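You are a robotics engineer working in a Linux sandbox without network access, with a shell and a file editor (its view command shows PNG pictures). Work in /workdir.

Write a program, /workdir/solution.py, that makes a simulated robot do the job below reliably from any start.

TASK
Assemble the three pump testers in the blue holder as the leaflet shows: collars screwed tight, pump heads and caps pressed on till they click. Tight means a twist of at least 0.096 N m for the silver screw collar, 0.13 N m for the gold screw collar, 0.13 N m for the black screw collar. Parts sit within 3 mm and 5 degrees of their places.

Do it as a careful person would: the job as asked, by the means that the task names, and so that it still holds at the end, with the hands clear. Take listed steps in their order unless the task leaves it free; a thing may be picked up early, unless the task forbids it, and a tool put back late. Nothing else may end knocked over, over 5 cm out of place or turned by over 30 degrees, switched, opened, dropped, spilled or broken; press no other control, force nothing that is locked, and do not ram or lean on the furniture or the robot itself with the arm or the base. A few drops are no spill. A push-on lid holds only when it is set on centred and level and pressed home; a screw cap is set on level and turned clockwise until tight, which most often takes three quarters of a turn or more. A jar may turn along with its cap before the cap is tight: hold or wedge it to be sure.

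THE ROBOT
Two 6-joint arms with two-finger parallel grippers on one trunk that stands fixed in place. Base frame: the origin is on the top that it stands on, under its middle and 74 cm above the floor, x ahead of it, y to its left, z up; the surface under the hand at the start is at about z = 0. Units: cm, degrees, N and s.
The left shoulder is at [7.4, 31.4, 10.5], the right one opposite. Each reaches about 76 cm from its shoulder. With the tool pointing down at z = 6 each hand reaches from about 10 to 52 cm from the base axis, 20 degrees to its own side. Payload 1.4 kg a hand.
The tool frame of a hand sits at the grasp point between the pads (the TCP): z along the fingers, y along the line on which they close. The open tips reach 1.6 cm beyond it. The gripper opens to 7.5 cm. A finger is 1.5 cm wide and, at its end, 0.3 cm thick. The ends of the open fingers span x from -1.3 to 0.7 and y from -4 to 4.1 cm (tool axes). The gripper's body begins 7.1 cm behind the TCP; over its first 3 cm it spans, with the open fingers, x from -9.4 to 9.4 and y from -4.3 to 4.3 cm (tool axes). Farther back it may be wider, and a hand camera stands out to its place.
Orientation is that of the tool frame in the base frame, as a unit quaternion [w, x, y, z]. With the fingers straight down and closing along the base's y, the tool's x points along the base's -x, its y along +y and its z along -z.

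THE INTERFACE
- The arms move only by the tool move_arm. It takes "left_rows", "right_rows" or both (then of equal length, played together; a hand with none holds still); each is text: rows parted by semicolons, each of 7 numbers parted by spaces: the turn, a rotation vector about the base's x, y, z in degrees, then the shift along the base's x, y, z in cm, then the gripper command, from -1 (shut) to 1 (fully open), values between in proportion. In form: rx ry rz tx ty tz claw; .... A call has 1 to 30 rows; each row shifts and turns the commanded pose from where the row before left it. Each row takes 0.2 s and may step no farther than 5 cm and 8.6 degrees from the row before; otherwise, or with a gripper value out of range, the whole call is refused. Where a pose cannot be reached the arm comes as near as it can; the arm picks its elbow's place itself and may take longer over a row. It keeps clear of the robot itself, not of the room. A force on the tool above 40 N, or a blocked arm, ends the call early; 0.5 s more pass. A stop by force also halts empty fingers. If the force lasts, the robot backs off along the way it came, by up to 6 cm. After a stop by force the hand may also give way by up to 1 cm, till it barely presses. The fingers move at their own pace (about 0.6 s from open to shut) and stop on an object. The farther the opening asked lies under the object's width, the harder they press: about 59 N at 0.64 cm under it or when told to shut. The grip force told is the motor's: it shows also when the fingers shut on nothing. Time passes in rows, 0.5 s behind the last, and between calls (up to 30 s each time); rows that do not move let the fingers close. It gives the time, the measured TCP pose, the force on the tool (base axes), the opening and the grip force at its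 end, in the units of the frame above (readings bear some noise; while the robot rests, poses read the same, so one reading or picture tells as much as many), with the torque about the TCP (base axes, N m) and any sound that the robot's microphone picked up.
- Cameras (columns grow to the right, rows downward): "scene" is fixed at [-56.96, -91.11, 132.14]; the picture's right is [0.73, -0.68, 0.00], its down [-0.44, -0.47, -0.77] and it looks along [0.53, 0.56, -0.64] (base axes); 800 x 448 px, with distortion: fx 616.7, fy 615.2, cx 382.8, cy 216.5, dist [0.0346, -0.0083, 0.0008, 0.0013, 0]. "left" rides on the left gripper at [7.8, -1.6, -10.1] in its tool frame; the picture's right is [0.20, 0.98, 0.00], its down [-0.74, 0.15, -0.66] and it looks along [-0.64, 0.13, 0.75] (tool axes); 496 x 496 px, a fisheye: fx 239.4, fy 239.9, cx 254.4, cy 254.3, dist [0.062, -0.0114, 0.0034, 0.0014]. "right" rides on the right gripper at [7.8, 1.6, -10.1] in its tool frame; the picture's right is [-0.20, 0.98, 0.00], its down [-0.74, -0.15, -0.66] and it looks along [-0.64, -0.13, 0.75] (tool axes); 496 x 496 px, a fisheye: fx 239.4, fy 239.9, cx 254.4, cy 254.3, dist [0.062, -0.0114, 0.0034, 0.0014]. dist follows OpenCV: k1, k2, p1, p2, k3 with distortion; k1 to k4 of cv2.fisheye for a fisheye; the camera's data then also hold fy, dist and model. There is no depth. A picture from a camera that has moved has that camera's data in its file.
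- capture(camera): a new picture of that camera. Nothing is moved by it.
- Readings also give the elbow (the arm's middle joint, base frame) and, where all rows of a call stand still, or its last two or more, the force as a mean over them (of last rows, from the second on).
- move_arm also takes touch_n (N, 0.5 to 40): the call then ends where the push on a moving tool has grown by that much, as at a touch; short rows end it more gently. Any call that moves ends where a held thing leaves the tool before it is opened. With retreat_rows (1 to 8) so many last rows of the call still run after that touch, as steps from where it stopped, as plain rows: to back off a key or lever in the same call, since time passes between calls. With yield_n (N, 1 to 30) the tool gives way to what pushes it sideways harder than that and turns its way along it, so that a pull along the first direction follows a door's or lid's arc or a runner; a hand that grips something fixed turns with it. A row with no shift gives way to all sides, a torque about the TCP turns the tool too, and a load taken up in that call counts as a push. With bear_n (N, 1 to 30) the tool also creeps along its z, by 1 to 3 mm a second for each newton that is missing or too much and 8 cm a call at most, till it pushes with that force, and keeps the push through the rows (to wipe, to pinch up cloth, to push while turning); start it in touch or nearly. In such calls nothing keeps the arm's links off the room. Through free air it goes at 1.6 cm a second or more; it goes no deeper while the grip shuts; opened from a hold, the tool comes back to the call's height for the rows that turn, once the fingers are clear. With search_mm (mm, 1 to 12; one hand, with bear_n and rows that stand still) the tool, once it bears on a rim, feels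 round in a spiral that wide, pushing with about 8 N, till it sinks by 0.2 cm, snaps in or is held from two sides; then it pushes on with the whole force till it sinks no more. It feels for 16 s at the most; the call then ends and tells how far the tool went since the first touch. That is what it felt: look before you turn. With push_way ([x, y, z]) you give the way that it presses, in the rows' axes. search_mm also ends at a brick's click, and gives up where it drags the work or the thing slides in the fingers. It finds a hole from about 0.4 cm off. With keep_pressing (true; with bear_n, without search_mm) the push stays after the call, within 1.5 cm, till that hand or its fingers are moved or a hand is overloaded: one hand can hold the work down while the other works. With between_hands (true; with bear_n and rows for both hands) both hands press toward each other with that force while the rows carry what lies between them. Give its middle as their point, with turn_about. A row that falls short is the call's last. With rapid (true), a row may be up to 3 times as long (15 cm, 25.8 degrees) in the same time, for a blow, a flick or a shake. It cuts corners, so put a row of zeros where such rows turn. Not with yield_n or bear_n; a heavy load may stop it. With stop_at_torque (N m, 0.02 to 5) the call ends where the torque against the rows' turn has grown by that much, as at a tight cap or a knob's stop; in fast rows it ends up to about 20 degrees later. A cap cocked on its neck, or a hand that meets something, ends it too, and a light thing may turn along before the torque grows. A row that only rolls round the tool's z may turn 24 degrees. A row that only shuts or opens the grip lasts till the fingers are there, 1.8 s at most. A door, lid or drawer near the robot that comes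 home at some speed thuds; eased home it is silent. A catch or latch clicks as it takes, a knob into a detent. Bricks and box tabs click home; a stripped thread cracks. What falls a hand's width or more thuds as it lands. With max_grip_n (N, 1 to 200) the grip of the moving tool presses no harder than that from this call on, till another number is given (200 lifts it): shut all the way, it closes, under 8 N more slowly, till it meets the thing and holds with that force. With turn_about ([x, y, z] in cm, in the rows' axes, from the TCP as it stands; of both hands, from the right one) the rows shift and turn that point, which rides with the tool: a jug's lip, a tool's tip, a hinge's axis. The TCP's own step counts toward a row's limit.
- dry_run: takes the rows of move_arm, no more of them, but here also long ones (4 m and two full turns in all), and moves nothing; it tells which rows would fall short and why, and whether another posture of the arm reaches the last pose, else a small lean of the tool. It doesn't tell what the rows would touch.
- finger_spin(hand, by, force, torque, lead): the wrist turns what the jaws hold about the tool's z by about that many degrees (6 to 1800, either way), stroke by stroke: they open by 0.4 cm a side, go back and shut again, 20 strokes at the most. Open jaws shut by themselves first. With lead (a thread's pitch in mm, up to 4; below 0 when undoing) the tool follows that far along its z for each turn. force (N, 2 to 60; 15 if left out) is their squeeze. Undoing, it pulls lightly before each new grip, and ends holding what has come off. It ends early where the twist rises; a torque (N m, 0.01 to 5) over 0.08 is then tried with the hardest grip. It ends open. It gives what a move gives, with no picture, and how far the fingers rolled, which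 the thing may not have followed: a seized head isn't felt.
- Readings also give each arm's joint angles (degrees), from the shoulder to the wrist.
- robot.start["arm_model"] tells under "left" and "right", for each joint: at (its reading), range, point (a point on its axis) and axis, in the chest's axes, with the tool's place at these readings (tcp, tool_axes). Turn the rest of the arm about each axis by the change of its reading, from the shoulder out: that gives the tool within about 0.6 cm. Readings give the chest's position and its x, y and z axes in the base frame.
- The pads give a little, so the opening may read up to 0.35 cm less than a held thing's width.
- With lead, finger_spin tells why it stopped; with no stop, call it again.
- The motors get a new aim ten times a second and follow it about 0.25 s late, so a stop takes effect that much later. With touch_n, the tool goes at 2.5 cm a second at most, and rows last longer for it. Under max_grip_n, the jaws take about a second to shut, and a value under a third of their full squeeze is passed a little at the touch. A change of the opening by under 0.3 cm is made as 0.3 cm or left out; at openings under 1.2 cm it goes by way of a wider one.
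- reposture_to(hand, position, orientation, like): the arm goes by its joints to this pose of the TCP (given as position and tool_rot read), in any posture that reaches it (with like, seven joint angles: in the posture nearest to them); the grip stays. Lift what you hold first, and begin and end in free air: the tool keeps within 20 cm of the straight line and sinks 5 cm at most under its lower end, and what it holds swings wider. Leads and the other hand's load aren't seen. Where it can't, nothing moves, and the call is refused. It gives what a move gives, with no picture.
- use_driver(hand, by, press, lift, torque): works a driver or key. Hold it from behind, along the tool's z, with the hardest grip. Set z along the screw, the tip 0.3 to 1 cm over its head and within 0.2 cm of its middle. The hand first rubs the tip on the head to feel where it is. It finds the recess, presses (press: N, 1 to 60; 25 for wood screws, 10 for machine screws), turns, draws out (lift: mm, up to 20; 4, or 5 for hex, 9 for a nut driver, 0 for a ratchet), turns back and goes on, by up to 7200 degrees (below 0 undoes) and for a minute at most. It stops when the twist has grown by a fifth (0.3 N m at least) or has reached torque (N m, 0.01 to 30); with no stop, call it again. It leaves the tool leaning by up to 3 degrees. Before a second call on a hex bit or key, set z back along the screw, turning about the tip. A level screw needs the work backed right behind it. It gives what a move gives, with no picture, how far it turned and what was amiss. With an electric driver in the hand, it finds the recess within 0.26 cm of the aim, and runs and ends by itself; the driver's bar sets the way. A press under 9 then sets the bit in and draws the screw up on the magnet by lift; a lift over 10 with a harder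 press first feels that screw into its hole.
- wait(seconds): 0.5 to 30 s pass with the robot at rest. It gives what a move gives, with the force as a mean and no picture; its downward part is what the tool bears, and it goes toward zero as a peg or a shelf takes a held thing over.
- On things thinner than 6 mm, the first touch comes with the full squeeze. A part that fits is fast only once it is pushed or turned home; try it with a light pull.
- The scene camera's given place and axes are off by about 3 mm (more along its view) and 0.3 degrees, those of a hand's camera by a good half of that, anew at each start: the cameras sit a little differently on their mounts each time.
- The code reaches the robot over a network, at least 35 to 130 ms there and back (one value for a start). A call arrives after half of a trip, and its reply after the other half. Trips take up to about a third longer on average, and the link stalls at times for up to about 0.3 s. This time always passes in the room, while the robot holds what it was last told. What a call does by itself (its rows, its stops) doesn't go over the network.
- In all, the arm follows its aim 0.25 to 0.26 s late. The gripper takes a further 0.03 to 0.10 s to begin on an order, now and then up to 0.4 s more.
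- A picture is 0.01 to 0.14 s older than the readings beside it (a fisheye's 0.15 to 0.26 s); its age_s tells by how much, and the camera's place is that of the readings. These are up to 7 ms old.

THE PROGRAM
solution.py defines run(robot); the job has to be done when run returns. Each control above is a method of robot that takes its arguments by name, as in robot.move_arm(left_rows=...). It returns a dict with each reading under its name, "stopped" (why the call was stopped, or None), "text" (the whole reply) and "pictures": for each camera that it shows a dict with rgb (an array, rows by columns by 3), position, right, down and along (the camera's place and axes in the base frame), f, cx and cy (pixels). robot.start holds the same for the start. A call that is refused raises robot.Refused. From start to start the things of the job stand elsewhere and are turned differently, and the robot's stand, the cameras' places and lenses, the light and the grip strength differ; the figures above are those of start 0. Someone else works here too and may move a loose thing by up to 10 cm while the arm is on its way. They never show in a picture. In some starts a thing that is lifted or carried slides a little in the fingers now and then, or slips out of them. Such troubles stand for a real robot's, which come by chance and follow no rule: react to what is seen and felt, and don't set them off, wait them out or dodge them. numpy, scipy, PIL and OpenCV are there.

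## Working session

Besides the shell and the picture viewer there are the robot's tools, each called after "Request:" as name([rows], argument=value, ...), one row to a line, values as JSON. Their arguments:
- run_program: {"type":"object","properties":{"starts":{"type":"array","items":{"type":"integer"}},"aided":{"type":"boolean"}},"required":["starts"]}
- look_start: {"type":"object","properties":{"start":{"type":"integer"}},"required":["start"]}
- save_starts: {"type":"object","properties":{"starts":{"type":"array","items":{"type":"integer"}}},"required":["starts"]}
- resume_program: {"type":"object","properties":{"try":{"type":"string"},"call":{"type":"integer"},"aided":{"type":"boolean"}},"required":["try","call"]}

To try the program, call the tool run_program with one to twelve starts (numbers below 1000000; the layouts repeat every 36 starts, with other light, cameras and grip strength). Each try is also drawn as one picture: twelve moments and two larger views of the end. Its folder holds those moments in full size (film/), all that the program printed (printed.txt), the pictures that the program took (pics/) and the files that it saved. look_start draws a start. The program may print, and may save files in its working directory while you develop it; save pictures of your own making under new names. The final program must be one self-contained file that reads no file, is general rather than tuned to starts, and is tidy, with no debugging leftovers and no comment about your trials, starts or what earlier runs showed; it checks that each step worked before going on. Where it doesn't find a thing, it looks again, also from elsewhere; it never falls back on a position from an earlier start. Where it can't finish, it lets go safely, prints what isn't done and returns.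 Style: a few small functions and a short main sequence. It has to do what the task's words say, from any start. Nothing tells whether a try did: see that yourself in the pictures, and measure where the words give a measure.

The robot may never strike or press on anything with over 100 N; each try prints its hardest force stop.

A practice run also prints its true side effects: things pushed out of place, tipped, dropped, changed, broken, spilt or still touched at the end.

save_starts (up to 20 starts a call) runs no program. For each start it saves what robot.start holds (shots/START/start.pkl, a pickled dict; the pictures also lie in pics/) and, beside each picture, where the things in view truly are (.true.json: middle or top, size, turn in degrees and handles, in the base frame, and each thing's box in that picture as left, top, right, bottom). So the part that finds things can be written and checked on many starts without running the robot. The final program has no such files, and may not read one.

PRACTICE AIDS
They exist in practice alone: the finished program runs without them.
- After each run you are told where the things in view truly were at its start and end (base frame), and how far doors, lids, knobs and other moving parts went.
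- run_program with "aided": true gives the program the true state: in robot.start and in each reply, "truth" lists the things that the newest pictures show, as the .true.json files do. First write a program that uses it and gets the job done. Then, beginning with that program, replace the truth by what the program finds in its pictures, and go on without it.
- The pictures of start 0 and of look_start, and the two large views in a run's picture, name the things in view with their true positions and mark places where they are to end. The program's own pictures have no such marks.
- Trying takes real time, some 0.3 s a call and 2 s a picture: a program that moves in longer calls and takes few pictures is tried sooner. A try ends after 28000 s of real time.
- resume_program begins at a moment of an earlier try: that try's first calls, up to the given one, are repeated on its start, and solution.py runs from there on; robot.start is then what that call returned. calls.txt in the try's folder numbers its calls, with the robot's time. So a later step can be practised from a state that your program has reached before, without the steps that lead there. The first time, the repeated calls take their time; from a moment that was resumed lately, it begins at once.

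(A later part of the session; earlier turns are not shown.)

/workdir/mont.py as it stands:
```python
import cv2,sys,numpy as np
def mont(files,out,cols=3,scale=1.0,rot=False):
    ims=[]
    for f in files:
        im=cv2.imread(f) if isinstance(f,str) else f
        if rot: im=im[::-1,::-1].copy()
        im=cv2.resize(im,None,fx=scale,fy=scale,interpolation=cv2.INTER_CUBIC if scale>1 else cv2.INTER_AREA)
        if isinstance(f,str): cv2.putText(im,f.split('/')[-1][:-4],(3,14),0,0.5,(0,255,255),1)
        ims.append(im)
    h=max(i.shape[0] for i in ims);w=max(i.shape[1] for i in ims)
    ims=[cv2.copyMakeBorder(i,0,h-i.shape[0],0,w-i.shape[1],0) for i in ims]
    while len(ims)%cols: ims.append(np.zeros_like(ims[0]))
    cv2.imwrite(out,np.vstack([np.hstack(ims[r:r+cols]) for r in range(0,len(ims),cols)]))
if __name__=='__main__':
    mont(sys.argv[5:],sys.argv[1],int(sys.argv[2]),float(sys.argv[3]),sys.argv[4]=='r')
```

View /workdir/v/m.png

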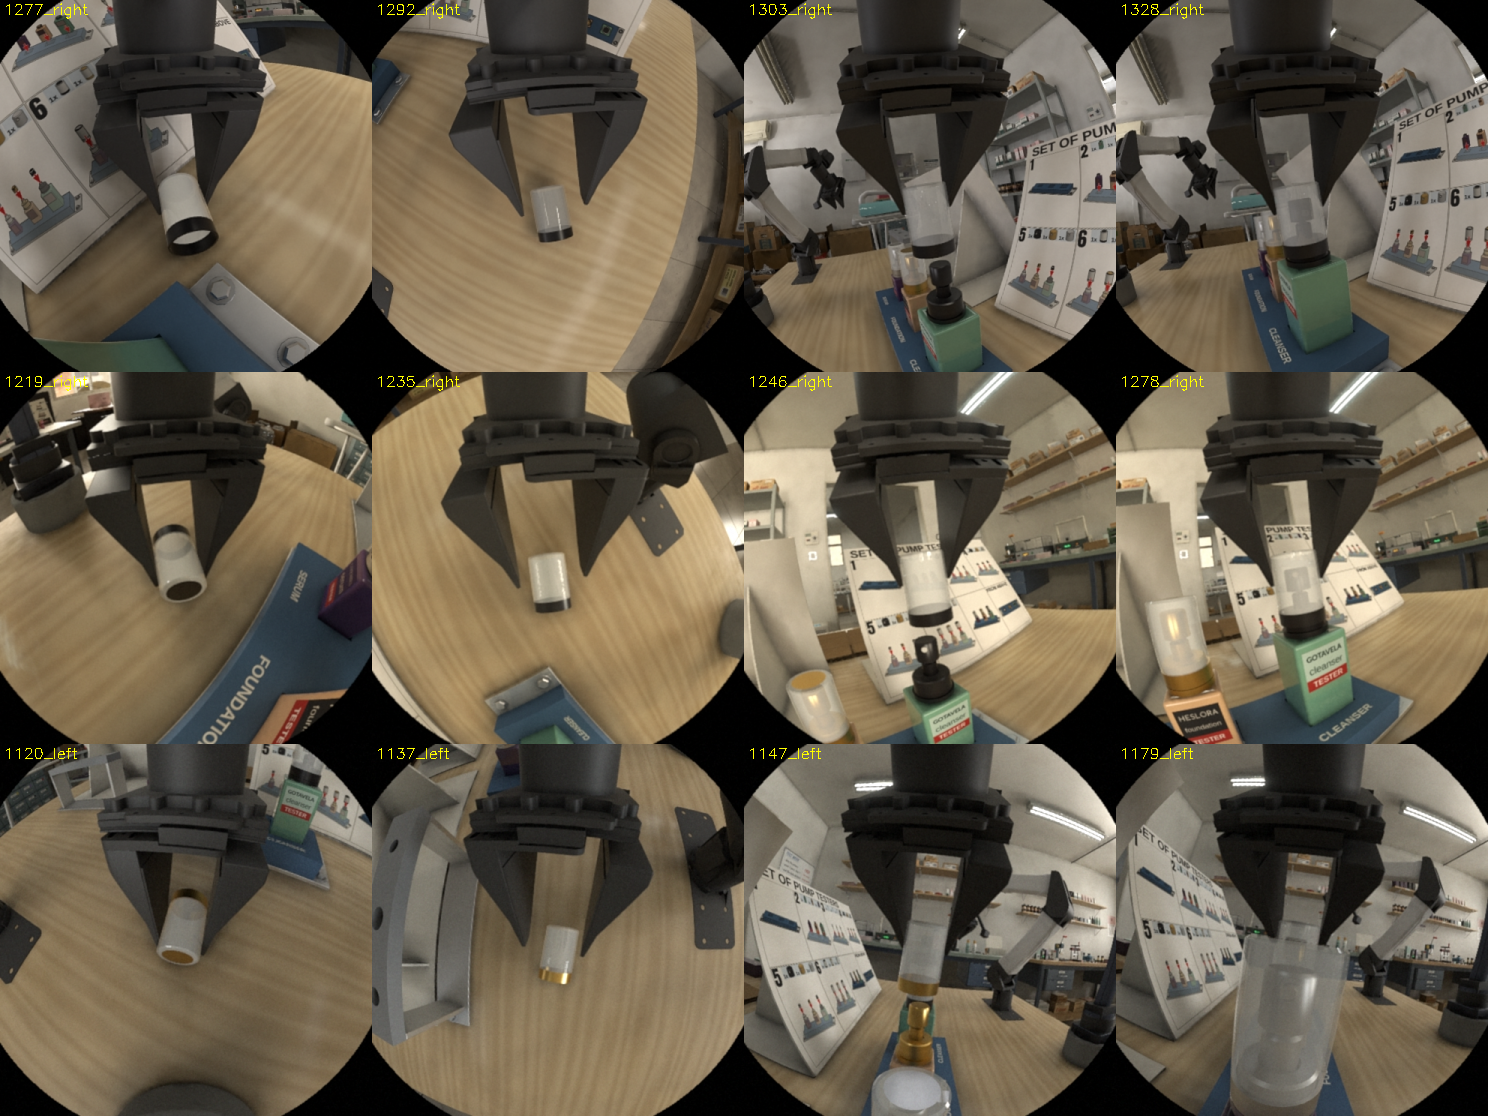

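Request:
run_program(starts=[1062,1063,1064,1065,1066,1067,1068,1069,1106,1071,1072,1073])

```text
start 1062: the program ran to its end; ended at 2064 s after 1235 calls; force stops 0; side effects: none; picture: runs/058_start1062/film.png
truly, at the start (base frame, cm): serum tester bottle middle [11.3, -8.7, 4.1], turned -57.0 degrees; foundation tester bottle middle [32.7, -35.1, 4.6], turned -17.0 degrees; medium dip tube pump middle [38.0, 55.0, 8.0], turned -90.0 degrees; cleanser tester bottle middle [31.9, -14.2, 5.3], turned -167.0 degrees; long dip tube pump middle [38.0, 49.0, 7.3], turned -90.0 degrees; silver screw collar middle [24.4, 9.0, 0.9], turned 127.0 degrees; silver pump head middle [23.9, 27.0, 0.8], turned 106.0 degrees; silver rimmed cap middle [14.0, 41.4, 1.4], turned -117.0 degrees; gold screw collar middle [36.9, -2.4, 0.9], turned -7.0 degrees; gold pump head middle [27.1, 38.3, 0.8], turned -128.0 degrees; gold rimmed cap middle [29.9, 46.6, 1.6], turned -66.0 degrees; black screw collar middle [28.5, -26.2, 0.9], turned 126.0 degrees; black pump head middle [38.5, 12.8, 0.8], turned 175.0 degrees; black rimmed cap middle [11.6, 3.1, 1.8], turned 142.0 degrees; tester leaflet middle [54.0, -3.3, 13.3], turned -92.0 degrees; carton leaflet middle [50.6, 41.0, 13.3], turned 90.0 degrees
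truly, at the end (base frame, cm): serum tester bottle middle [31.6, 26.4, 4.7], turned 91.0 degrees; short dip tube pump middle [31.6, 26.5, 6.5], turned -154.0 degrees; foundation tester bottle middle [31.6, 18.0, 5.2], turned 91.0 degrees; medium dip tube pump middle [31.6, 18.0, 6.9], turned -179.0 degrees; cleanser tester bottle middle [31.6, 9.4, 5.9], turned -91.0 degrees; silver screw collar middle [31.6, 26.4, 8.4], turned -176.0 degrees; silver pump head middle [31.6, 26.5, 11.4], turned 109.0 degrees; silver rimmed cap middle [31.6, 26.4, 10.4], turned 127.0 degrees; gold screw collar middle [31.6, 18.0, 9.4], turned 9.0 degrees; gold pump head middle [31.6, 18.0, 12.4], turned -169.0 degrees; gold rimmed cap middle [31.6, 18.0, 11.4], turned 105.0 degrees; black rimmed cap middle [31.6, 9.4, 12.8], turned -173.0 degrees; carton leaflet middle [50.6, 41.0, 13.3], turned 90.0 degrees
All three testers are assembled.

start 1063: the program ran to its end; ended at 2107 s after 1303 calls; force stops 0; side effects: none; picture: runs/058_start1063/film.png
truly, at the start (base frame, cm): serum tester bottle middle [21.0, -18.0, 4.1], turned -156.0 degrees; short dip tube pump middle [38.0, 38.0, 8.5], turned -90.0 degrees; foundation tester bottle middle [33.9, -39.7, 4.6], turned 45.0 degrees; medium dip tube pump middle [38.0, 50.0, 8.0], turned -90.0 degrees; cleanser tester bottle middle [31.0, -15.8, 5.3], turned -156.0 degrees; long dip tube pump middle [38.0, 44.0, 7.3], turned -90.0 degrees; silver screw collar middle [10.7, -9.3, 0.9], turned -125.0 degrees; silver pump head middle [29.2, 32.5, 0.8], turned 1.0 degrees; silver rimmed cap middle [16.9, 9.5, 1.4], turned 87.0 degrees; gold screw collar middle [27.9, -22.4, 0.9], turned 170.0 degrees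; gold pump head middle [22.6, 34.9, 0.8], turned 28.0 degrees; gold rimmed cap middle [15.0, 16.7, 1.6], turned -100.0 degrees; black screw collar middle [13.9, 0.2, 0.9], turned 141.0 degrees; black pump head middle [19.5, 24.1, 0.8], turned 162.0 degrees; black rimmed cap middle [34.2, -28.4, 1.8], turned 40.0 degrees; tester leaflet middle [53.4, -10.0, 13.3], turned -90.0 degrees
truly, at the end (base frame, cm): serum tester bottle middle [31.6, 21.4, 4.7], turned -90.0 degrees; short dip tube pump middle [31.6, 21.5, 6.5], turned -130.0 degrees; foundation tester bottle middle [31.6, 13.0, 5.2], turned 89.0 degrees; medium dip tube pump middle [31.6, 13.0, 6.9], turned -179.0 degrees; cleanser tester bottle middle [31.6, 4.6, 5.9], turned -90.0 degrees; long dip tube pump middle [31.6, 4.6, 7.6], turned 177.0 degrees; silver screw collar middle [31.6, 21.4, 8.4], turned -71.0 degrees; silver pump head middle [31.6, 21.5, 11.4], turned -2.0 degrees; silver rimmed cap middle [31.6, 21.4, 10.4], turned 103.0 degrees; gold screw collar middle [31.6, 13.0, 9.4], turned 176.0 degrees; gold pump head middle [31.6, 13.0, 12.4], turned -30.0 degrees; gold rimmed cap middle [31.6, 13.0, 11.4], turned -160.0 degrees; black screw collar middle [31.6, 4.6, 10.8], turned 172.0 degrees; black pump head middle [31.6, 4.6, 13.8], turned 134.0 degrees; black rimmed cap middle [31.6, 4.6, 12.8], turned -72.0 degrees; carton leaflet middle [50.6, 36.0, 13.3], turned 90.0 degrees
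Trying again: the serum collar is not held by the fingers.
Trying again: the serum collar is not where it was.
All three testers are assembled.

start 1064: the program ran to its end; ended at 1903 s after 1169 calls; force stops 0; side effects: none; picture: runs/058_start1064/film.png
truly, at the start (base frame, cm): serum tester bottle middle [25.5, -31.2, 4.1], turned 74.0 degrees; short dip tube pump middle [38.0, 33.0, 8.5], turned -90.0 degrees; foundation tester bottle middle [32.3, -22.7, 4.6], turned -59.0 degrees; medium dip tube pump middle [38.0, 45.0, 8.0], turned -90.0 degrees; cleanser tester bottle middle [21.0, 9.1, 5.3], turned 24.0 degrees; long dip tube pump middle [38.0, 39.0, 7.3], turned -90.0 degrees; silver screw collar middle [30.8, -31.4, 0.9], turned -28.0 degrees; silver pump head middle [13.6, 17.7, 0.8], turned -75.0 degrees; silver rimmed cap middle [8.9, 43.2, 1.4], turned 35.0 degrees; gold screw collar middle [20.5, -5.0, 0.9], turned -76.0 degrees; gold pump head middle [25.2, 38.3, 0.8], turned -176.0 degrees; gold rimmed cap middle [9.2, 10.5, 1.6], turned 127.0 degrees; black screw collar middle [16.6, 1.7, 0.9], turned 76.0 degrees; black pump head middle [21.4, 25.7, 0.8], turned -4.0 degrees; black rimmed cap middle [27.6, -13.9, 1.8], turned 109.0 degrees; tester leaflet middle [53.4, -15.0, 13.3], turned -90.0 degrees
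truly, at the end (base frame, cm): serum tester bottle middle [31.6, 16.4, 4.7], turned -90.0 degrees; short dip tube pump middle [31.7, 16.5, 6.5], turned -136.0 degrees; foundation tester bottle middle [31.6, 8.0, 5.2], turned -90.0 degrees; cleanser tester bottle middle [31.6, -0.5, 5.9], turned 89.0 degrees; long dip tube pump middle [31.6, -0.5, 7.6], turned 178.0 degrees; silver screw collar middle [31.6, 16.4, 8.4], turned 25.0 degrees; silver pump head middle [31.7, 16.5, 11.4], turned -53.0 degrees; silver rimmed cap middle [31.6, 16.4, 10.4], turned 85.0 degrees; gold screw collar middle [31.6, 8.0, 9.4], turned -68.0 degrees; gold pump head middle [31.7, 8.0, 12.4], turned 118.0 degrees; gold rimmed cap middle [31.6, 8.0, 11.4], turned -147.0 degrees; black screw collar middle [31.6, -0.5, 10.8], turned -9.0 degrees; black pump head middle [31.6, -0.5, 13.8], turned -55.0 degrees; black rimmed cap middle [31.6, -0.5, 12.8], turned -154.0 degrees; carton leaflet middle [50.6, 31.0, 13.3], turned 90.0 degrees
Trying again: the cleanser cap does not click.
All three testers are assembled.

start 1065: the program ran to its end; ended at 2178 s after 1286 calls; force stops 0; side effects: none; picture: runs/058_start1065/film.png
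truly, at the start (base frame, cm): serum tester bottle middle [15.2, -13.5, 4.1], turned -112.0 degrees; short dip tube pump middle [38.0, 33.0, 8.5], turned -90.0 degrees; foundation tester bottle middle [23.1, -13.5, 4.6], turned -84.0 degrees; medium dip tube pump middle [38.0, 45.0, 8.0], turned -90.0 degrees; cleanser tester bottle middle [25.3, -33.3, 5.3], turned -70.0 degrees; long dip tube pump middle [38.0, 39.0, 7.3], turned -90.0 degrees; silver screw collar middle [20.5, 1.8, 0.9], turned -54.0 degrees; silver pump head middle [14.2, 24.7, 0.8], turned 1.0 degrees; silver rimmed cap middle [11.0, 5.7, 1.4], turned 56.0 degrees; gold screw collar middle [13.3, 13.6, 0.9], turned 159.0 degrees; gold pump head middle [10.9, 19.6, 0.8], turned 117.0 degrees; gold rimmed cap middle [34.1, 56.4, 1.6], turned 120.0 degrees; black pump head middle [25.5, 28.3, 0.8], turned -179.0 degrees; black rimmed cap middle [21.9, 11.2, 1.8], turned 18.0 degrees; tester leaflet middle [46.0, -15.0, 13.3], turned -97.0 degrees; carton leaflet middle [50.6, 31.0, 13.3], turned 90.0 degrees
truly, at the end (base frame, cm): serum tester bottle middle [31.7, 16.4, 4.7], turned -90.0 degrees; short dip tube pump middle [31.7, 16.4, 6.5], turned -137.0 degrees; foundation tester bottle middle [31.6, 8.0, 5.2], turned -90.0 degrees; medium dip tube pump middle [31.6, 8.0, 6.9], turned -173.0 degrees; cleanser tester bottle middle [31.6, -0.5, 5.9], turned -91.0 degrees; long dip tube pump middle [31.6, -0.5, 7.6], turned -174.0 degrees; silver screw collar middle [31.7, 16.4, 8.4], turned -19.0 degrees; silver pump head middle [31.7, 16.4, 11.4], turned 81.0 degrees; silver rimmed cap middle [31.7, 16.4, 10.4], turned -172.0 degrees; gold screw collar middle [31.6, 8.0, 9.4], turned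 172.0 degrees; gold pump head middle [31.6, 8.0, 12.4], turned -136.0 degrees; gold rimmed cap middle [31.6, 8.0, 11.4], turned -172.0 degrees; black screw collar middle [31.6, -0.5, 10.8], turned 56.0 degrees; black pump head middle [31.6, -0.5, 13.8], turned 147.0 degrees; black rimmed cap middle [31.6, -0.5, 12.8], turned 179.0 degrees; carton leaflet middle [50.6, 31.0, 13.3], turned 90.0 degrees
truly, parts that move: brown shipping carton back top flap turns from 90 (shut) to 0 (open) degrees: 0 at the start, 0 to 0 on the way, 0 at the end
Trying again: the cleanser head is not where it was.
All three testers are assembled.

start 1066: the program ran to its end; ended at 1981 s after 1199 calls; force stops 0; side effects: none; picture: runs/058_start1066/film.png
truly, at the start (base frame, cm): serum tester bottle middle [7.9, -5.2, 4.1], turned -36.0 degrees; short dip tube pump middle [38.0, 33.0, 8.5], turned -90.0 degrees; foundation tester bottle middle [30.3, -16.5, 4.6], turned 45.0 degrees; medium dip tube pump middle [38.0, 45.0, 8.0], turned -90.0 degrees; cleanser tester bottle middle [16.4, 2.8, 5.3], turned 72.0 degrees; long dip tube pump middle [38.0, 39.0, 7.3], turned -90.0 degrees; silver screw collar middle [33.7, -31.5, 0.9], turned 10.0 degrees; silver pump head middle [18.4, 39.0, 0.8], turned -87.0 degrees; silver rimmed cap middle [19.0, 44.7, 1.4], turned -175.0 degrees; gold screw collar middle [22.4, -5.8, 0.9], turned 170.0 degrees; gold pump head middle [29.8, 31.2, 0.8], turned -28.0 degrees; gold rimmed cap middle [23.5, 26.4, 1.6], turned 105.0 degrees; black screw collar middle [30.1, -25.7, 0.9], turned 110.0 degrees; black pump head middle [21.0, 12.5, 0.8], turned -33.0 degrees; black rimmed cap middle [15.1, -12.6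, 1.8], turned 98.0 degrees; tester leaflet middle [53.4, -15.0, 13.3], turned -90.0 degrees
truly, at the end (base frame, cm): serum tester bottle middle [31.6, 16.5, 4.7], turned 91.0 degrees; short dip tube pump middle [31.6, 16.5, 6.5], turned -145.0 degrees; foundation tester bottle middle [31.7, 8.0, 5.2], turned 90.0 degrees; cleanser tester bottle middle [31.5, -0.5, 5.9], turned 90.0 degrees; silver screw collar middle [31.6, 16.5, 8.4], turned 76.0 degrees; silver pump head middle [31.6, 16.5, 11.4], turned -152.0 degrees; silver rimmed cap middle [31.6, 16.5, 10.4], turned 76.0 degrees; gold screw collar middle [31.7, 8.0, 9.4], turned 153.0 degrees; gold pump head middle [31.6, 8.0, 12.4], turned -34.0 degrees; gold rimmed cap middle [31.7, 8.0, 11.4], turned -168.0 degrees; black rimmed cap middle [31.5, -0.5, 12.8], turned -57.0 degrees; carton leaflet middle [50.6, 31.0, 13.3], turned 90.0 degrees
All three testers are assembled.

start 1067: the program ran to its end; ended at 1954 s after 1218 calls; force stops 0; side effects: none; picture: runs/058_start1067/film.png
truly, at the start (base frame, cm): serum tester bottle middle [19.4, -42.8, 4.1], turned 75.0 degrees; short dip tube pump middle [38.0, 13.0, 8.5], turned -90.0 degrees; foundation tester bottle middle [31.6, -33.3, 4.6], turned 151.0 degrees; medium dip tube pump middle [38.0, 25.0, 8.0], turned -90.0 degrees; cleanser tester bottle middle [21.5, -53.5, 5.3], turned -136.0 degrees; long dip tube pump middle [38.0, 19.0, 7.3], turned -90.0 degrees; silver screw collar middle [18.8, -22.9, 0.9], turned -110.0 degrees; silver pump head middle [29.0, 21.4, 0.8], turned -45.0 degrees; silver rimmed cap middle [27.0, 8.5, 1.4], turned 178.0 degrees; gold screw collar middle [18.9, -2.7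, 0.9], turned 74.0 degrees; gold pump head middle [30.1, 26.4, 0.8], turned -54.0 degrees; gold rimmed cap middle [21.1, 15.8, 1.6], turned 67.0 degrees; black screw collar middle [22.7, -17.4, 0.9], turned 3.0 degrees; black pump head middle [18.5, -8.7, 0.8], turned 49.0 degrees; black rimmed cap middle [9.6, -14.4, 1.8], turned -83.0 degrees; tester leaflet middle [54.0, -36.2, 13.3], turned -90.0 degrees
truly, at the end (base frame, cm): serum tester bottle middle [31.6, -3.5, 4.7], turned -90.0 degrees; short dip tube pump middle [31.6, -3.5, 6.5], turned -123.0 degrees; foundation tester bottle middle [31.6, -11.9, 5.2], turned -90.0 degrees; medium dip tube pump middle [31.6, -12.0, 6.9], turned -151.0 degrees; cleanser tester bottle middle [31.6, -20.6, 5.9], turned 90.0 degrees; long dip tube pump middle [31.6, -20.5, 7.6], turned -152.0 degrees; silver screw collar middle [31.6, -3.5, 8.4], turned -100.0 degrees; silver pump head middle [31.6, -3.5, 11.4], turned -137.0 degrees; silver rimmed cap middle [31.6, -3.5, 10.4], turned -158.0 degrees; gold screw collar middle [31.6, -11.9, 9.4], turned 35.0 degrees; gold pump head middle [31.6, -12.0, 12.4], turned -173.0 degrees; gold rimmed cap middle [31.6, -11.9, 11.4], turned 175.0 degrees; black screw collar middle [31.6, -20.6, 10.8], turned -10.0 degrees; black pump head middle [31.6, -20.5, 13.8], turned 21.0 degrees; tester leaflet middle [54.0, -36.2, 13.3], turned -90.0 degrees
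Trying again: the foundation bottle slipped out of the fingers.
Trying again: the foundation head does not click.
Trying again: the foundation cap does not click.
Trying again: the cleanser cap does not click.
All three testers are assembled.

start 1068: the program ran to its end; ended at 1983 s after 1169 calls; force stops 0; side effects: none; picture: runs/058_start1068/film.png
truly, at the start (base frame, cm): serum tester bottle middle [20.9, -19.5, 4.1], turned 139.0 degrees; short dip tube pump middle [38.0, 23.0, 8.5], turned -90.0 degrees; foundation tester bottle middle [33.0, -26.8, 4.6], turned -3.0 degrees; medium dip tube pump middle [38.0, 35.0, 8.0], turned -90.0 degrees; cleanser tester bottle middle [35.1, -48.3, 5.3], turned 153.0 degrees; long dip tube pump middle [38.0, 29.0, 7.3], turned -90.0 degrees; silver screw collar middle [32.1, -33.1, 0.9], turned 58.0 degrees; silver pump head middle [20.5, 9.3, 0.8], turned -54.0 degrees; silver rimmed cap middle [7.9, 16.3, 1.4], turned 119.0 degrees; gold screw collar middle [17.7, -37.8, 0.9], turned 91.0 degrees; gold pump head middle [26.8, 17.5, 0.8], turned 158.0 degrees; gold rimmed cap middle [27.8, 36.1, 1.6], turned 13.0 degrees; black screw collar middle [23.5, -26.2, 0.9], turned -22.0 degrees; black pump head middle [13.9, 11.8, 0.8], turned -92.0 degrees; black rimmed cap middle [16.7, -6.1, 1.8], turned -129.0 degrees; tester leaflet middle [55.1, -24.3, 13.3], turned -90.0 degrees
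truly, at the end (base frame, cm): serum tester bottle middle [31.6, 6.5, 4.7], turned -92.0 degrees; short dip tube pump middle [31.6, 6.6, 6.5], turned -128.0 degrees; foundation tester bottle middle [31.7, -2.0, 5.2], turned -90.0 degrees; medium dip tube pump middle [31.6, -1.9, 6.9], turned -157.0 degrees; cleanser tester bottle middle [31.5, -10.5, 5.9], turned -90.0 degrees; long dip tube pump middle [31.6, -10.4, 7.6], turned -158.0 degrees; silver screw collar middle [31.6, 6.5, 8.4], turned 117.0 degrees; silver pump head middle [31.6, 6.6, 11.4], turned -44.0 degrees; silver rimmed cap middle [31.6, 6.5, 10.4], turned -170.0 degrees; gold screw collar middle [31.7, -2.0, 9.4], turned 153.0 degrees; gold pump head middle [31.6, -1.9, 12.4], turned 128.0 degrees; gold rimmed cap middle [31.7, -2.0, 11.4], turned -150.0 degrees; black screw collar middle [31.5, -10.5, 10.8], turned -6.0 degrees; black pump head middle [31.6, -10.4, 13.8], turned -112.0 degrees; black rimmed cap middle [31.5, -10.5, 12.8], turned 164.0 degrees; carton leaflet middle [50.6, 21.0, 13.3], turned 90.0 degrees
truly, parts that move: brown shipping carton front top flap turns from 90 (shut) to 0 (open) degrees: 0 at the start, 0 to 0 on the way, 0 at the end
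Trying again: the cleanser cap does not click.
All three testers are assembled.

start 1069: the program ran to its end; ended at 2192 s after 1280 calls; force stops 0; side effects: none; picture: runs/058_start1069/film.png
truly, at the start (base frame, cm): serum tester bottle middle [7.0, -6.5, 4.1], turned 8.0 degrees; short dip tube pump middle [38.0, 43.0, 8.5], turned -90.0 degrees; foundation tester bottle middle [31.7, -15.0, 4.6], turned 98.0 degrees; medium dip tube pump middle [38.0, 55.0, 8.0], turned -90.0 degrees; cleanser tester bottle middle [24.3, -2.9, 5.3], turned 128.0 degrees; long dip tube pump middle [38.0, 49.0, 7.3], turned -90.0 degrees; silver screw collar middle [44.4, -32.0, 0.9], turned -144.0 degrees; silver pump head middle [11.9, 9.9, 0.8], turned -52.0 degrees; silver rimmed cap middle [23.0, 17.2, 1.4], turned 109.0 degrees; gold screw collar middle [26.3, -18.8, 0.9], turned -173.0 degrees; gold pump head middle [25.4, 38.9, 0.8], turned -33.0 degrees; gold rimmed cap middle [15.0, 44.0, 1.6], turned -160.0 degrees; black screw collar middle [21.1, -25.3, 0.9], turned 108.0 degrees; black pump head middle [14.2, 26.7, 0.8], turned 155.0 degrees; black rimmed cap middle [11.5, 0.4, 1.8], turned -153.0 degrees; carton leaflet middle [50.6, 41.0, 13.3], turned 90.0 degrees
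truly, at the end (base frame, cm): serum tester bottle middle [31.7, 26.4, 4.7], turned 90.0 degrees; short dip tube pump middle [31.7, 26.5, 6.5], turned -148.0 degrees; foundation tester bottle middle [31.6, 17.9, 5.2], turned 90.0 degrees; medium dip tube pump middle [31.6, 17.9, 6.9], turned -170.0 degrees; cleanser tester bottle middle [31.6, 9.5, 5.9], turned 90.0 degrees; silver screw collar middle [31.7, 26.4, 8.4], turned -98.0 degrees; silver pump head middle [31.7, 26.5, 11.4], turned 55.0 degrees; silver rimmed cap middle [31.7, 26.4, 10.4], turned -157.0 degrees; gold screw collar middle [31.6, 17.9, 9.4], turned -157.0 degrees; gold pump head middle [31.6, 17.9, 12.4], turned -84.0 degrees; gold rimmed cap middle [31.6, 17.9, 11.4], turned 113.0 degrees; black screw collar middle [31.6, 9.5, 10.8], turned 119.0 degrees; black rimmed cap middle [31.6, 9.5, 12.8], turned 120.0 degrees; carton leaflet middle [50.6, 41.0, 13.3], turned 90.0 degrees
truly, parts that move: brown shipping carton left top flap turns from 90 (shut) to 0 (open) degrees: 0 at the start, 0 to 0 on the way, 0 at the end; brown shipping carton back top flap turns from 90 (shut) to 0 (open) degrees: 0 at the start, 0 to 0 on the way, 0 at the end
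Trying again: the serum collar is not where it was.
All three testers are assembled.

start 1106: the program ran to its end; ended at 2214 s after 1295 calls; force stops 0; side effects: none; picture: runs/058_start1106/film.png
truly, at the start (base frame, cm): serum tester bottle middle [23.3, -3.5, 4.1], turned -11.0 degrees; short dip tube pump middle [38.0, 43.0, 8.5], turned -90.0 degrees; foundation tester bottle middle [12.6, -8.6, 4.6], turned 76.0 degrees; medium dip tube pump middle [38.0, 55.0, 8.0], turned -90.0 degrees; cleanser tester bottle middle [36.5, -4.7, 5.3], turned -144.0 degrees; long dip tube pump middle [38.0, 49.0, 7.3], turned -90.0 degrees; silver screw collar middle [34.7, -15.7, 0.9], turned -122.0 degrees; silver pump head middle [11.4, 23.7, 0.8], turned 169.0 degrees; silver rimmed cap middle [19.5, 30.7, 1.4], turned -161.0 degrees; gold screw collar middle [15.7, 11.4, 0.9], turned 78.0 degrees; gold pump head middle [15.3, 46.4, 0.8], turned 96.0 degrees; gold rimmed cap middle [20.3, 20.6, 1.6], turned 40.0 degrees; black screw collar middle [17.7, -18.1, 0.9], turned -41.0 degrees; black pump head middle [23.0, 40.8, 0.8], turned -46.0 degrees; black rimmed cap middle [27.8, -20.2, 1.8], turned 173.0 degrees; tester leaflet middle [51.7, -2.8, 13.3], turned -90.0 degrees
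truly, at the end (base frame, cm): serum tester bottle middle [31.6, 26.5, 4.7], turned 90.0 degrees; foundation tester bottle middle [31.5, 18.0, 5.2], turned 90.0 degrees; medium dip tube pump middle [31.6, 18.0, 6.9], turned -178.0 degrees; cleanser tester bottle middle [31.6, 9.5, 5.9], turned -90.0 degrees; long dip tube pump middle [31.6, 9.5, 7.6], turned -175.0 degrees; silver screw collar middle [31.6, 26.5, 8.4], turned -92.0 degrees; silver pump head middle [31.6, 26.5, 11.4], turned 96.0 degrees; silver rimmed cap middle [31.6, 26.5, 10.4], turned -25.0 degrees; gold screw collar middle [31.5, 18.0, 9.4], turned 104.0 degrees; gold pump head middle [31.6, 18.0, 12.4], turned 7.0 degrees; gold rimmed cap middle [31.5, 18.0, 11.4], turned 76.0 degrees; black screw collar middle [31.6, 9.5, 10.8], turned -17.0 degrees; black pump head middle [31.6, 9.5, 13.8], turned -118.0 degrees; black rimmed cap middle [31.6, 9.5, 12.8], turned -168.0 degrees; carton leaflet middle [50.8, 41.0, 13.3], turned 90.0 degrees
Trying again: the serum cap is not where it was.
All three testers are assembled.

start 1071: the program ran to its end; ended at 1815 s after 1080 calls; force stops 0; side effects: none; picture: runs/058_start1071/film.png
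truly, at the start (base frame, cm): serum tester bottle middle [37.6, -30.1, 4.1], turned 16.0 degrees; short dip tube pump middle [38.0, 33.0, 8.5], turned -90.0 degrees; foundation tester bottle middle [26.7, -11.8, 4.6], turned 148.0 degrees; medium dip tube pump middle [38.0, 45.0, 8.0], turned -90.0 degrees; cleanser tester bottle middle [37.7, -44.1, 5.3], turned -164.0 degrees; long dip tube pump middle [38.0, 39.0, 7.3], turned -90.0 degrees; silver screw collar middle [21.9, 8.0, 0.9], turned 135.0 degrees; silver pump head middle [18.6, 27.3, 0.8], turned 169.0 degrees; silver rimmed cap middle [17.6, 20.9, 1.4], turned -49.0 degrees; gold screw collar middle [35.4, -14.5, 0.9], turned 23.0 degrees; gold pump head middle [24.5, 44.2, 0.8], turned -62.0 degrees; gold rimmed cap middle [28.1, 30.4, 1.6], turned -38.0 degrees; black screw collar middle [10.1, -5.3, 0.9], turned -101.0 degrees; black pump head middle [28.0, 39.1, 0.8], turned 128.0 degrees; black rimmed cap middle [10.8, -13.3, 1.8], turned 102.0 degrees; tester leaflet middle [54.7, -20.3, 13.3], turned -91.0 degrees
truly, at the end (base frame, cm): serum tester bottle middle [31.7, 16.5, 4.7], turned 90.0 degrees; foundation tester bottle middle [31.6, 8.0, 5.2], turned 90.0 degrees; cleanser tester bottle middle [31.6, -0.5, 5.9], turned -90.0 degrees; silver screw collar middle [31.7, 16.5, 8.4], turned 159.0 degrees; silver pump head middle [31.7, 16.5, 11.4], turned 148.0 degrees; silver rimmed cap middle [31.7, 16.5, 10.4], turned 110.0 degrees; gold screw collar middle [31.6, 8.0, 9.4], turned 54.0 degrees; gold pump head middle [31.5, 8.1, 12.4], turned -135.0 degrees; gold rimmed cap middle [31.6, 8.0, 11.4], turned -165.0 degrees; black screw collar middle [31.6, -0.5, 10.8], turned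 -138.0 degrees; black pump head middle [31.5, -0.6, 13.8], turned 47.0 degrees; black rimmed cap middle [31.6, -0.5, 12.8], turned -171.0 degrees; carton leaflet middle [50.6, 31.0, 13.3], turned 90.0 degrees
truly, parts that move: brown shipping carton back top flap turns from 90 (shut) to 0 (open) degrees: 0 at the start, 0 to 0 on the way, 0 at the end; brown shipping carton left top flap turns from 90 (shut) to 0 (open) degrees: 0 at the start, 0 to 0 on the way, 0 at the end
Trying again: the cleanser cap lies otherwise than thought.
All three testers are assembled.

start 1072: the program ran to its end; ended at 1812 s after 1125 calls; force stops 0; side effects: none; picture: runs/058_start1072/film.png
truly, at the start (base frame, cm): serum tester bottle middle [16.4, 2.2, 4.1], turned 75.0 degrees; short dip tube pump middle [38.0, 33.0, 8.5], turned -90.0 degrees; foundation tester bottle middle [37.0, -34.0, 4.6], turned -27.0 degrees; medium dip tube pump middle [38.0, 45.0, 8.0], turned -90.0 degrees; cleanser tester bottle middle [8.7, -10.4, 5.3], turned -97.0 degrees; long dip tube pump middle [38.0, 39.0, 7.3], turned -90.0 degrees; silver screw collar middle [28.1, -11.1, 0.9], turned -27.0 degrees; silver pump head middle [14.1, 32.3, 0.8], turned 124.0 degrees; silver rimmed cap middle [27.2, 29.3, 1.4], turned -22.0 degrees; gold screw collar middle [23.0, 7.1, 0.9], turned -20.0 degrees; gold pump head middle [22.6, 13.9, 0.8], turned -136.0 degrees; gold rimmed cap middle [13.8, 13.2, 1.6], turned 6.0 degrees; black screw collar middle [28.8, -23.8, 0.9], turned 27.0 degrees; black pump head middle [31.2, 34.6, 0.8], turned 67.0 degrees; black rimmed cap middle [37.9, -21.7, 1.8], turned 25.0 degrees; tester leaflet middle [55.0, -18.0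, 13.3], turned -90.0 degrees
truly, at the end (base frame, cm): serum tester bottle middle [31.7, 16.5, 4.7], turned 90.0 degrees; short dip tube pump middle [31.7, 16.5, 6.5], turned -143.0 degrees; foundation tester bottle middle [31.6, 7.9, 5.2], turned 90.0 degrees; cleanser tester bottle middle [31.6, -0.5, 5.9], turned -91.0 degrees; silver screw collar middle [31.7, 16.5, 8.4], turned 12.0 degrees; silver pump head middle [31.7, 16.5, 11.4], turned -50.0 degrees; silver rimmed cap middle [31.7, 16.5, 10.4], turned 104.0 degrees; gold screw collar middle [31.6, 7.9, 9.4], turned -19.0 degrees; gold rimmed cap middle [31.6, 7.9, 11.4], turned -172.0 degrees; black screw collar middle [31.6, -0.5, 10.8], turned 57.0 degrees; black rimmed cap middle [31.6, -0.5, 12.8], turned -146.0 degrees; carton leaflet middle [50.6, 31.0, 13.3], turned 90.0 degrees
Trying again: the foundation cap does not click.
Trying again: the cleanser cap does not click.
All three testers are assembled.

start 1073: the program ran to its end; ended at 1786 s after 1066 calls; force stops 0; side effects: none; picture: runs/058_start1073/film.png
truly, at the start (base frame, cm): serum tester bottle middle [19.5, -49.9, 4.1], turned -156.0 degrees; short dip tube pump middle [38.0, 13.0, 8.5], turned -90.0 degrees; foundation tester bottle middle [22.1, -33.9, 4.6], turned -170.0 degrees; medium dip tube pump middle [38.0, 25.0, 8.0], turned -90.0 degrees; cleanser tester bottle middle [32.8, -61.1, 5.3], turned -123.0 degrees; long dip tube pump middle [38.0, 19.0, 7.3], turned -90.0 degrees; silver screw collar middle [21.8, -23.1, 0.9], turned -143.0 degrees; silver pump head middle [13.7, -9.8, 0.8], turned -75.0 degrees; silver rimmed cap middle [19.9, -7.6, 1.4], turned -158.0 degrees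; gold screw collar middle [35.3, -51.9, 0.9], turned -80.0 degrees; gold pump head middle [22.3, 6.8, 0.8], turned 94.0 degrees; gold rimmed cap middle [6.6, 10.3, 1.6], turned 161.0 degrees; black screw collar middle [27.4, -45.2, 0.9], turned 140.0 degrees; black pump head middle [26.8, 11.3, 0.8], turned -178.0 degrees; black rimmed cap middle [39.2, -41.4, 1.8], turned -169.0 degrees; tester leaflet middle [53.9, -35.8, 13.3], turned -90.0 degrees
truly, at the end (base frame, cm): serum tester bottle middle [31.6, -3.5, 4.7], turned 90.0 degrees; short dip tube pump middle [31.6, -3.5, 6.5], turned -113.0 degrees; silver screw collar middle [31.6, -3.5, 8.4], turned -129.0 degrees; silver pump head middle [31.6, -3.5, 11.4], turned -74.0 degrees; silver rimmed cap middle [31.6, -3.5, 10.4], turned 69.0 degrees; gold rimmed cap middle [31.6, -12.1, 11.4], turned 60.0 degrees; black rimmed cap middle [31.6, -20.5, 12.8], turned -99.0 degrees; tester leaflet middle [53.9, -35.8, 13.3], turned -90.0 degrees
Trying again: the serum cap does not click.
All three testers are assembled.
```

```bash
cd /workdir && cmp solution.py final_v5.py && echo same && F=""; for s in 1067 1073; do P=runs/058_start$s/pics; F="$F $(ls $P | grep png | sort -n | tail -6 | awk 'NR==1||NR==3||NR==5||NR==6' | sed "s#^#$P/#")"; done; python mont.py v/m.png 4 0.75 r $F
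```

```text
same
```

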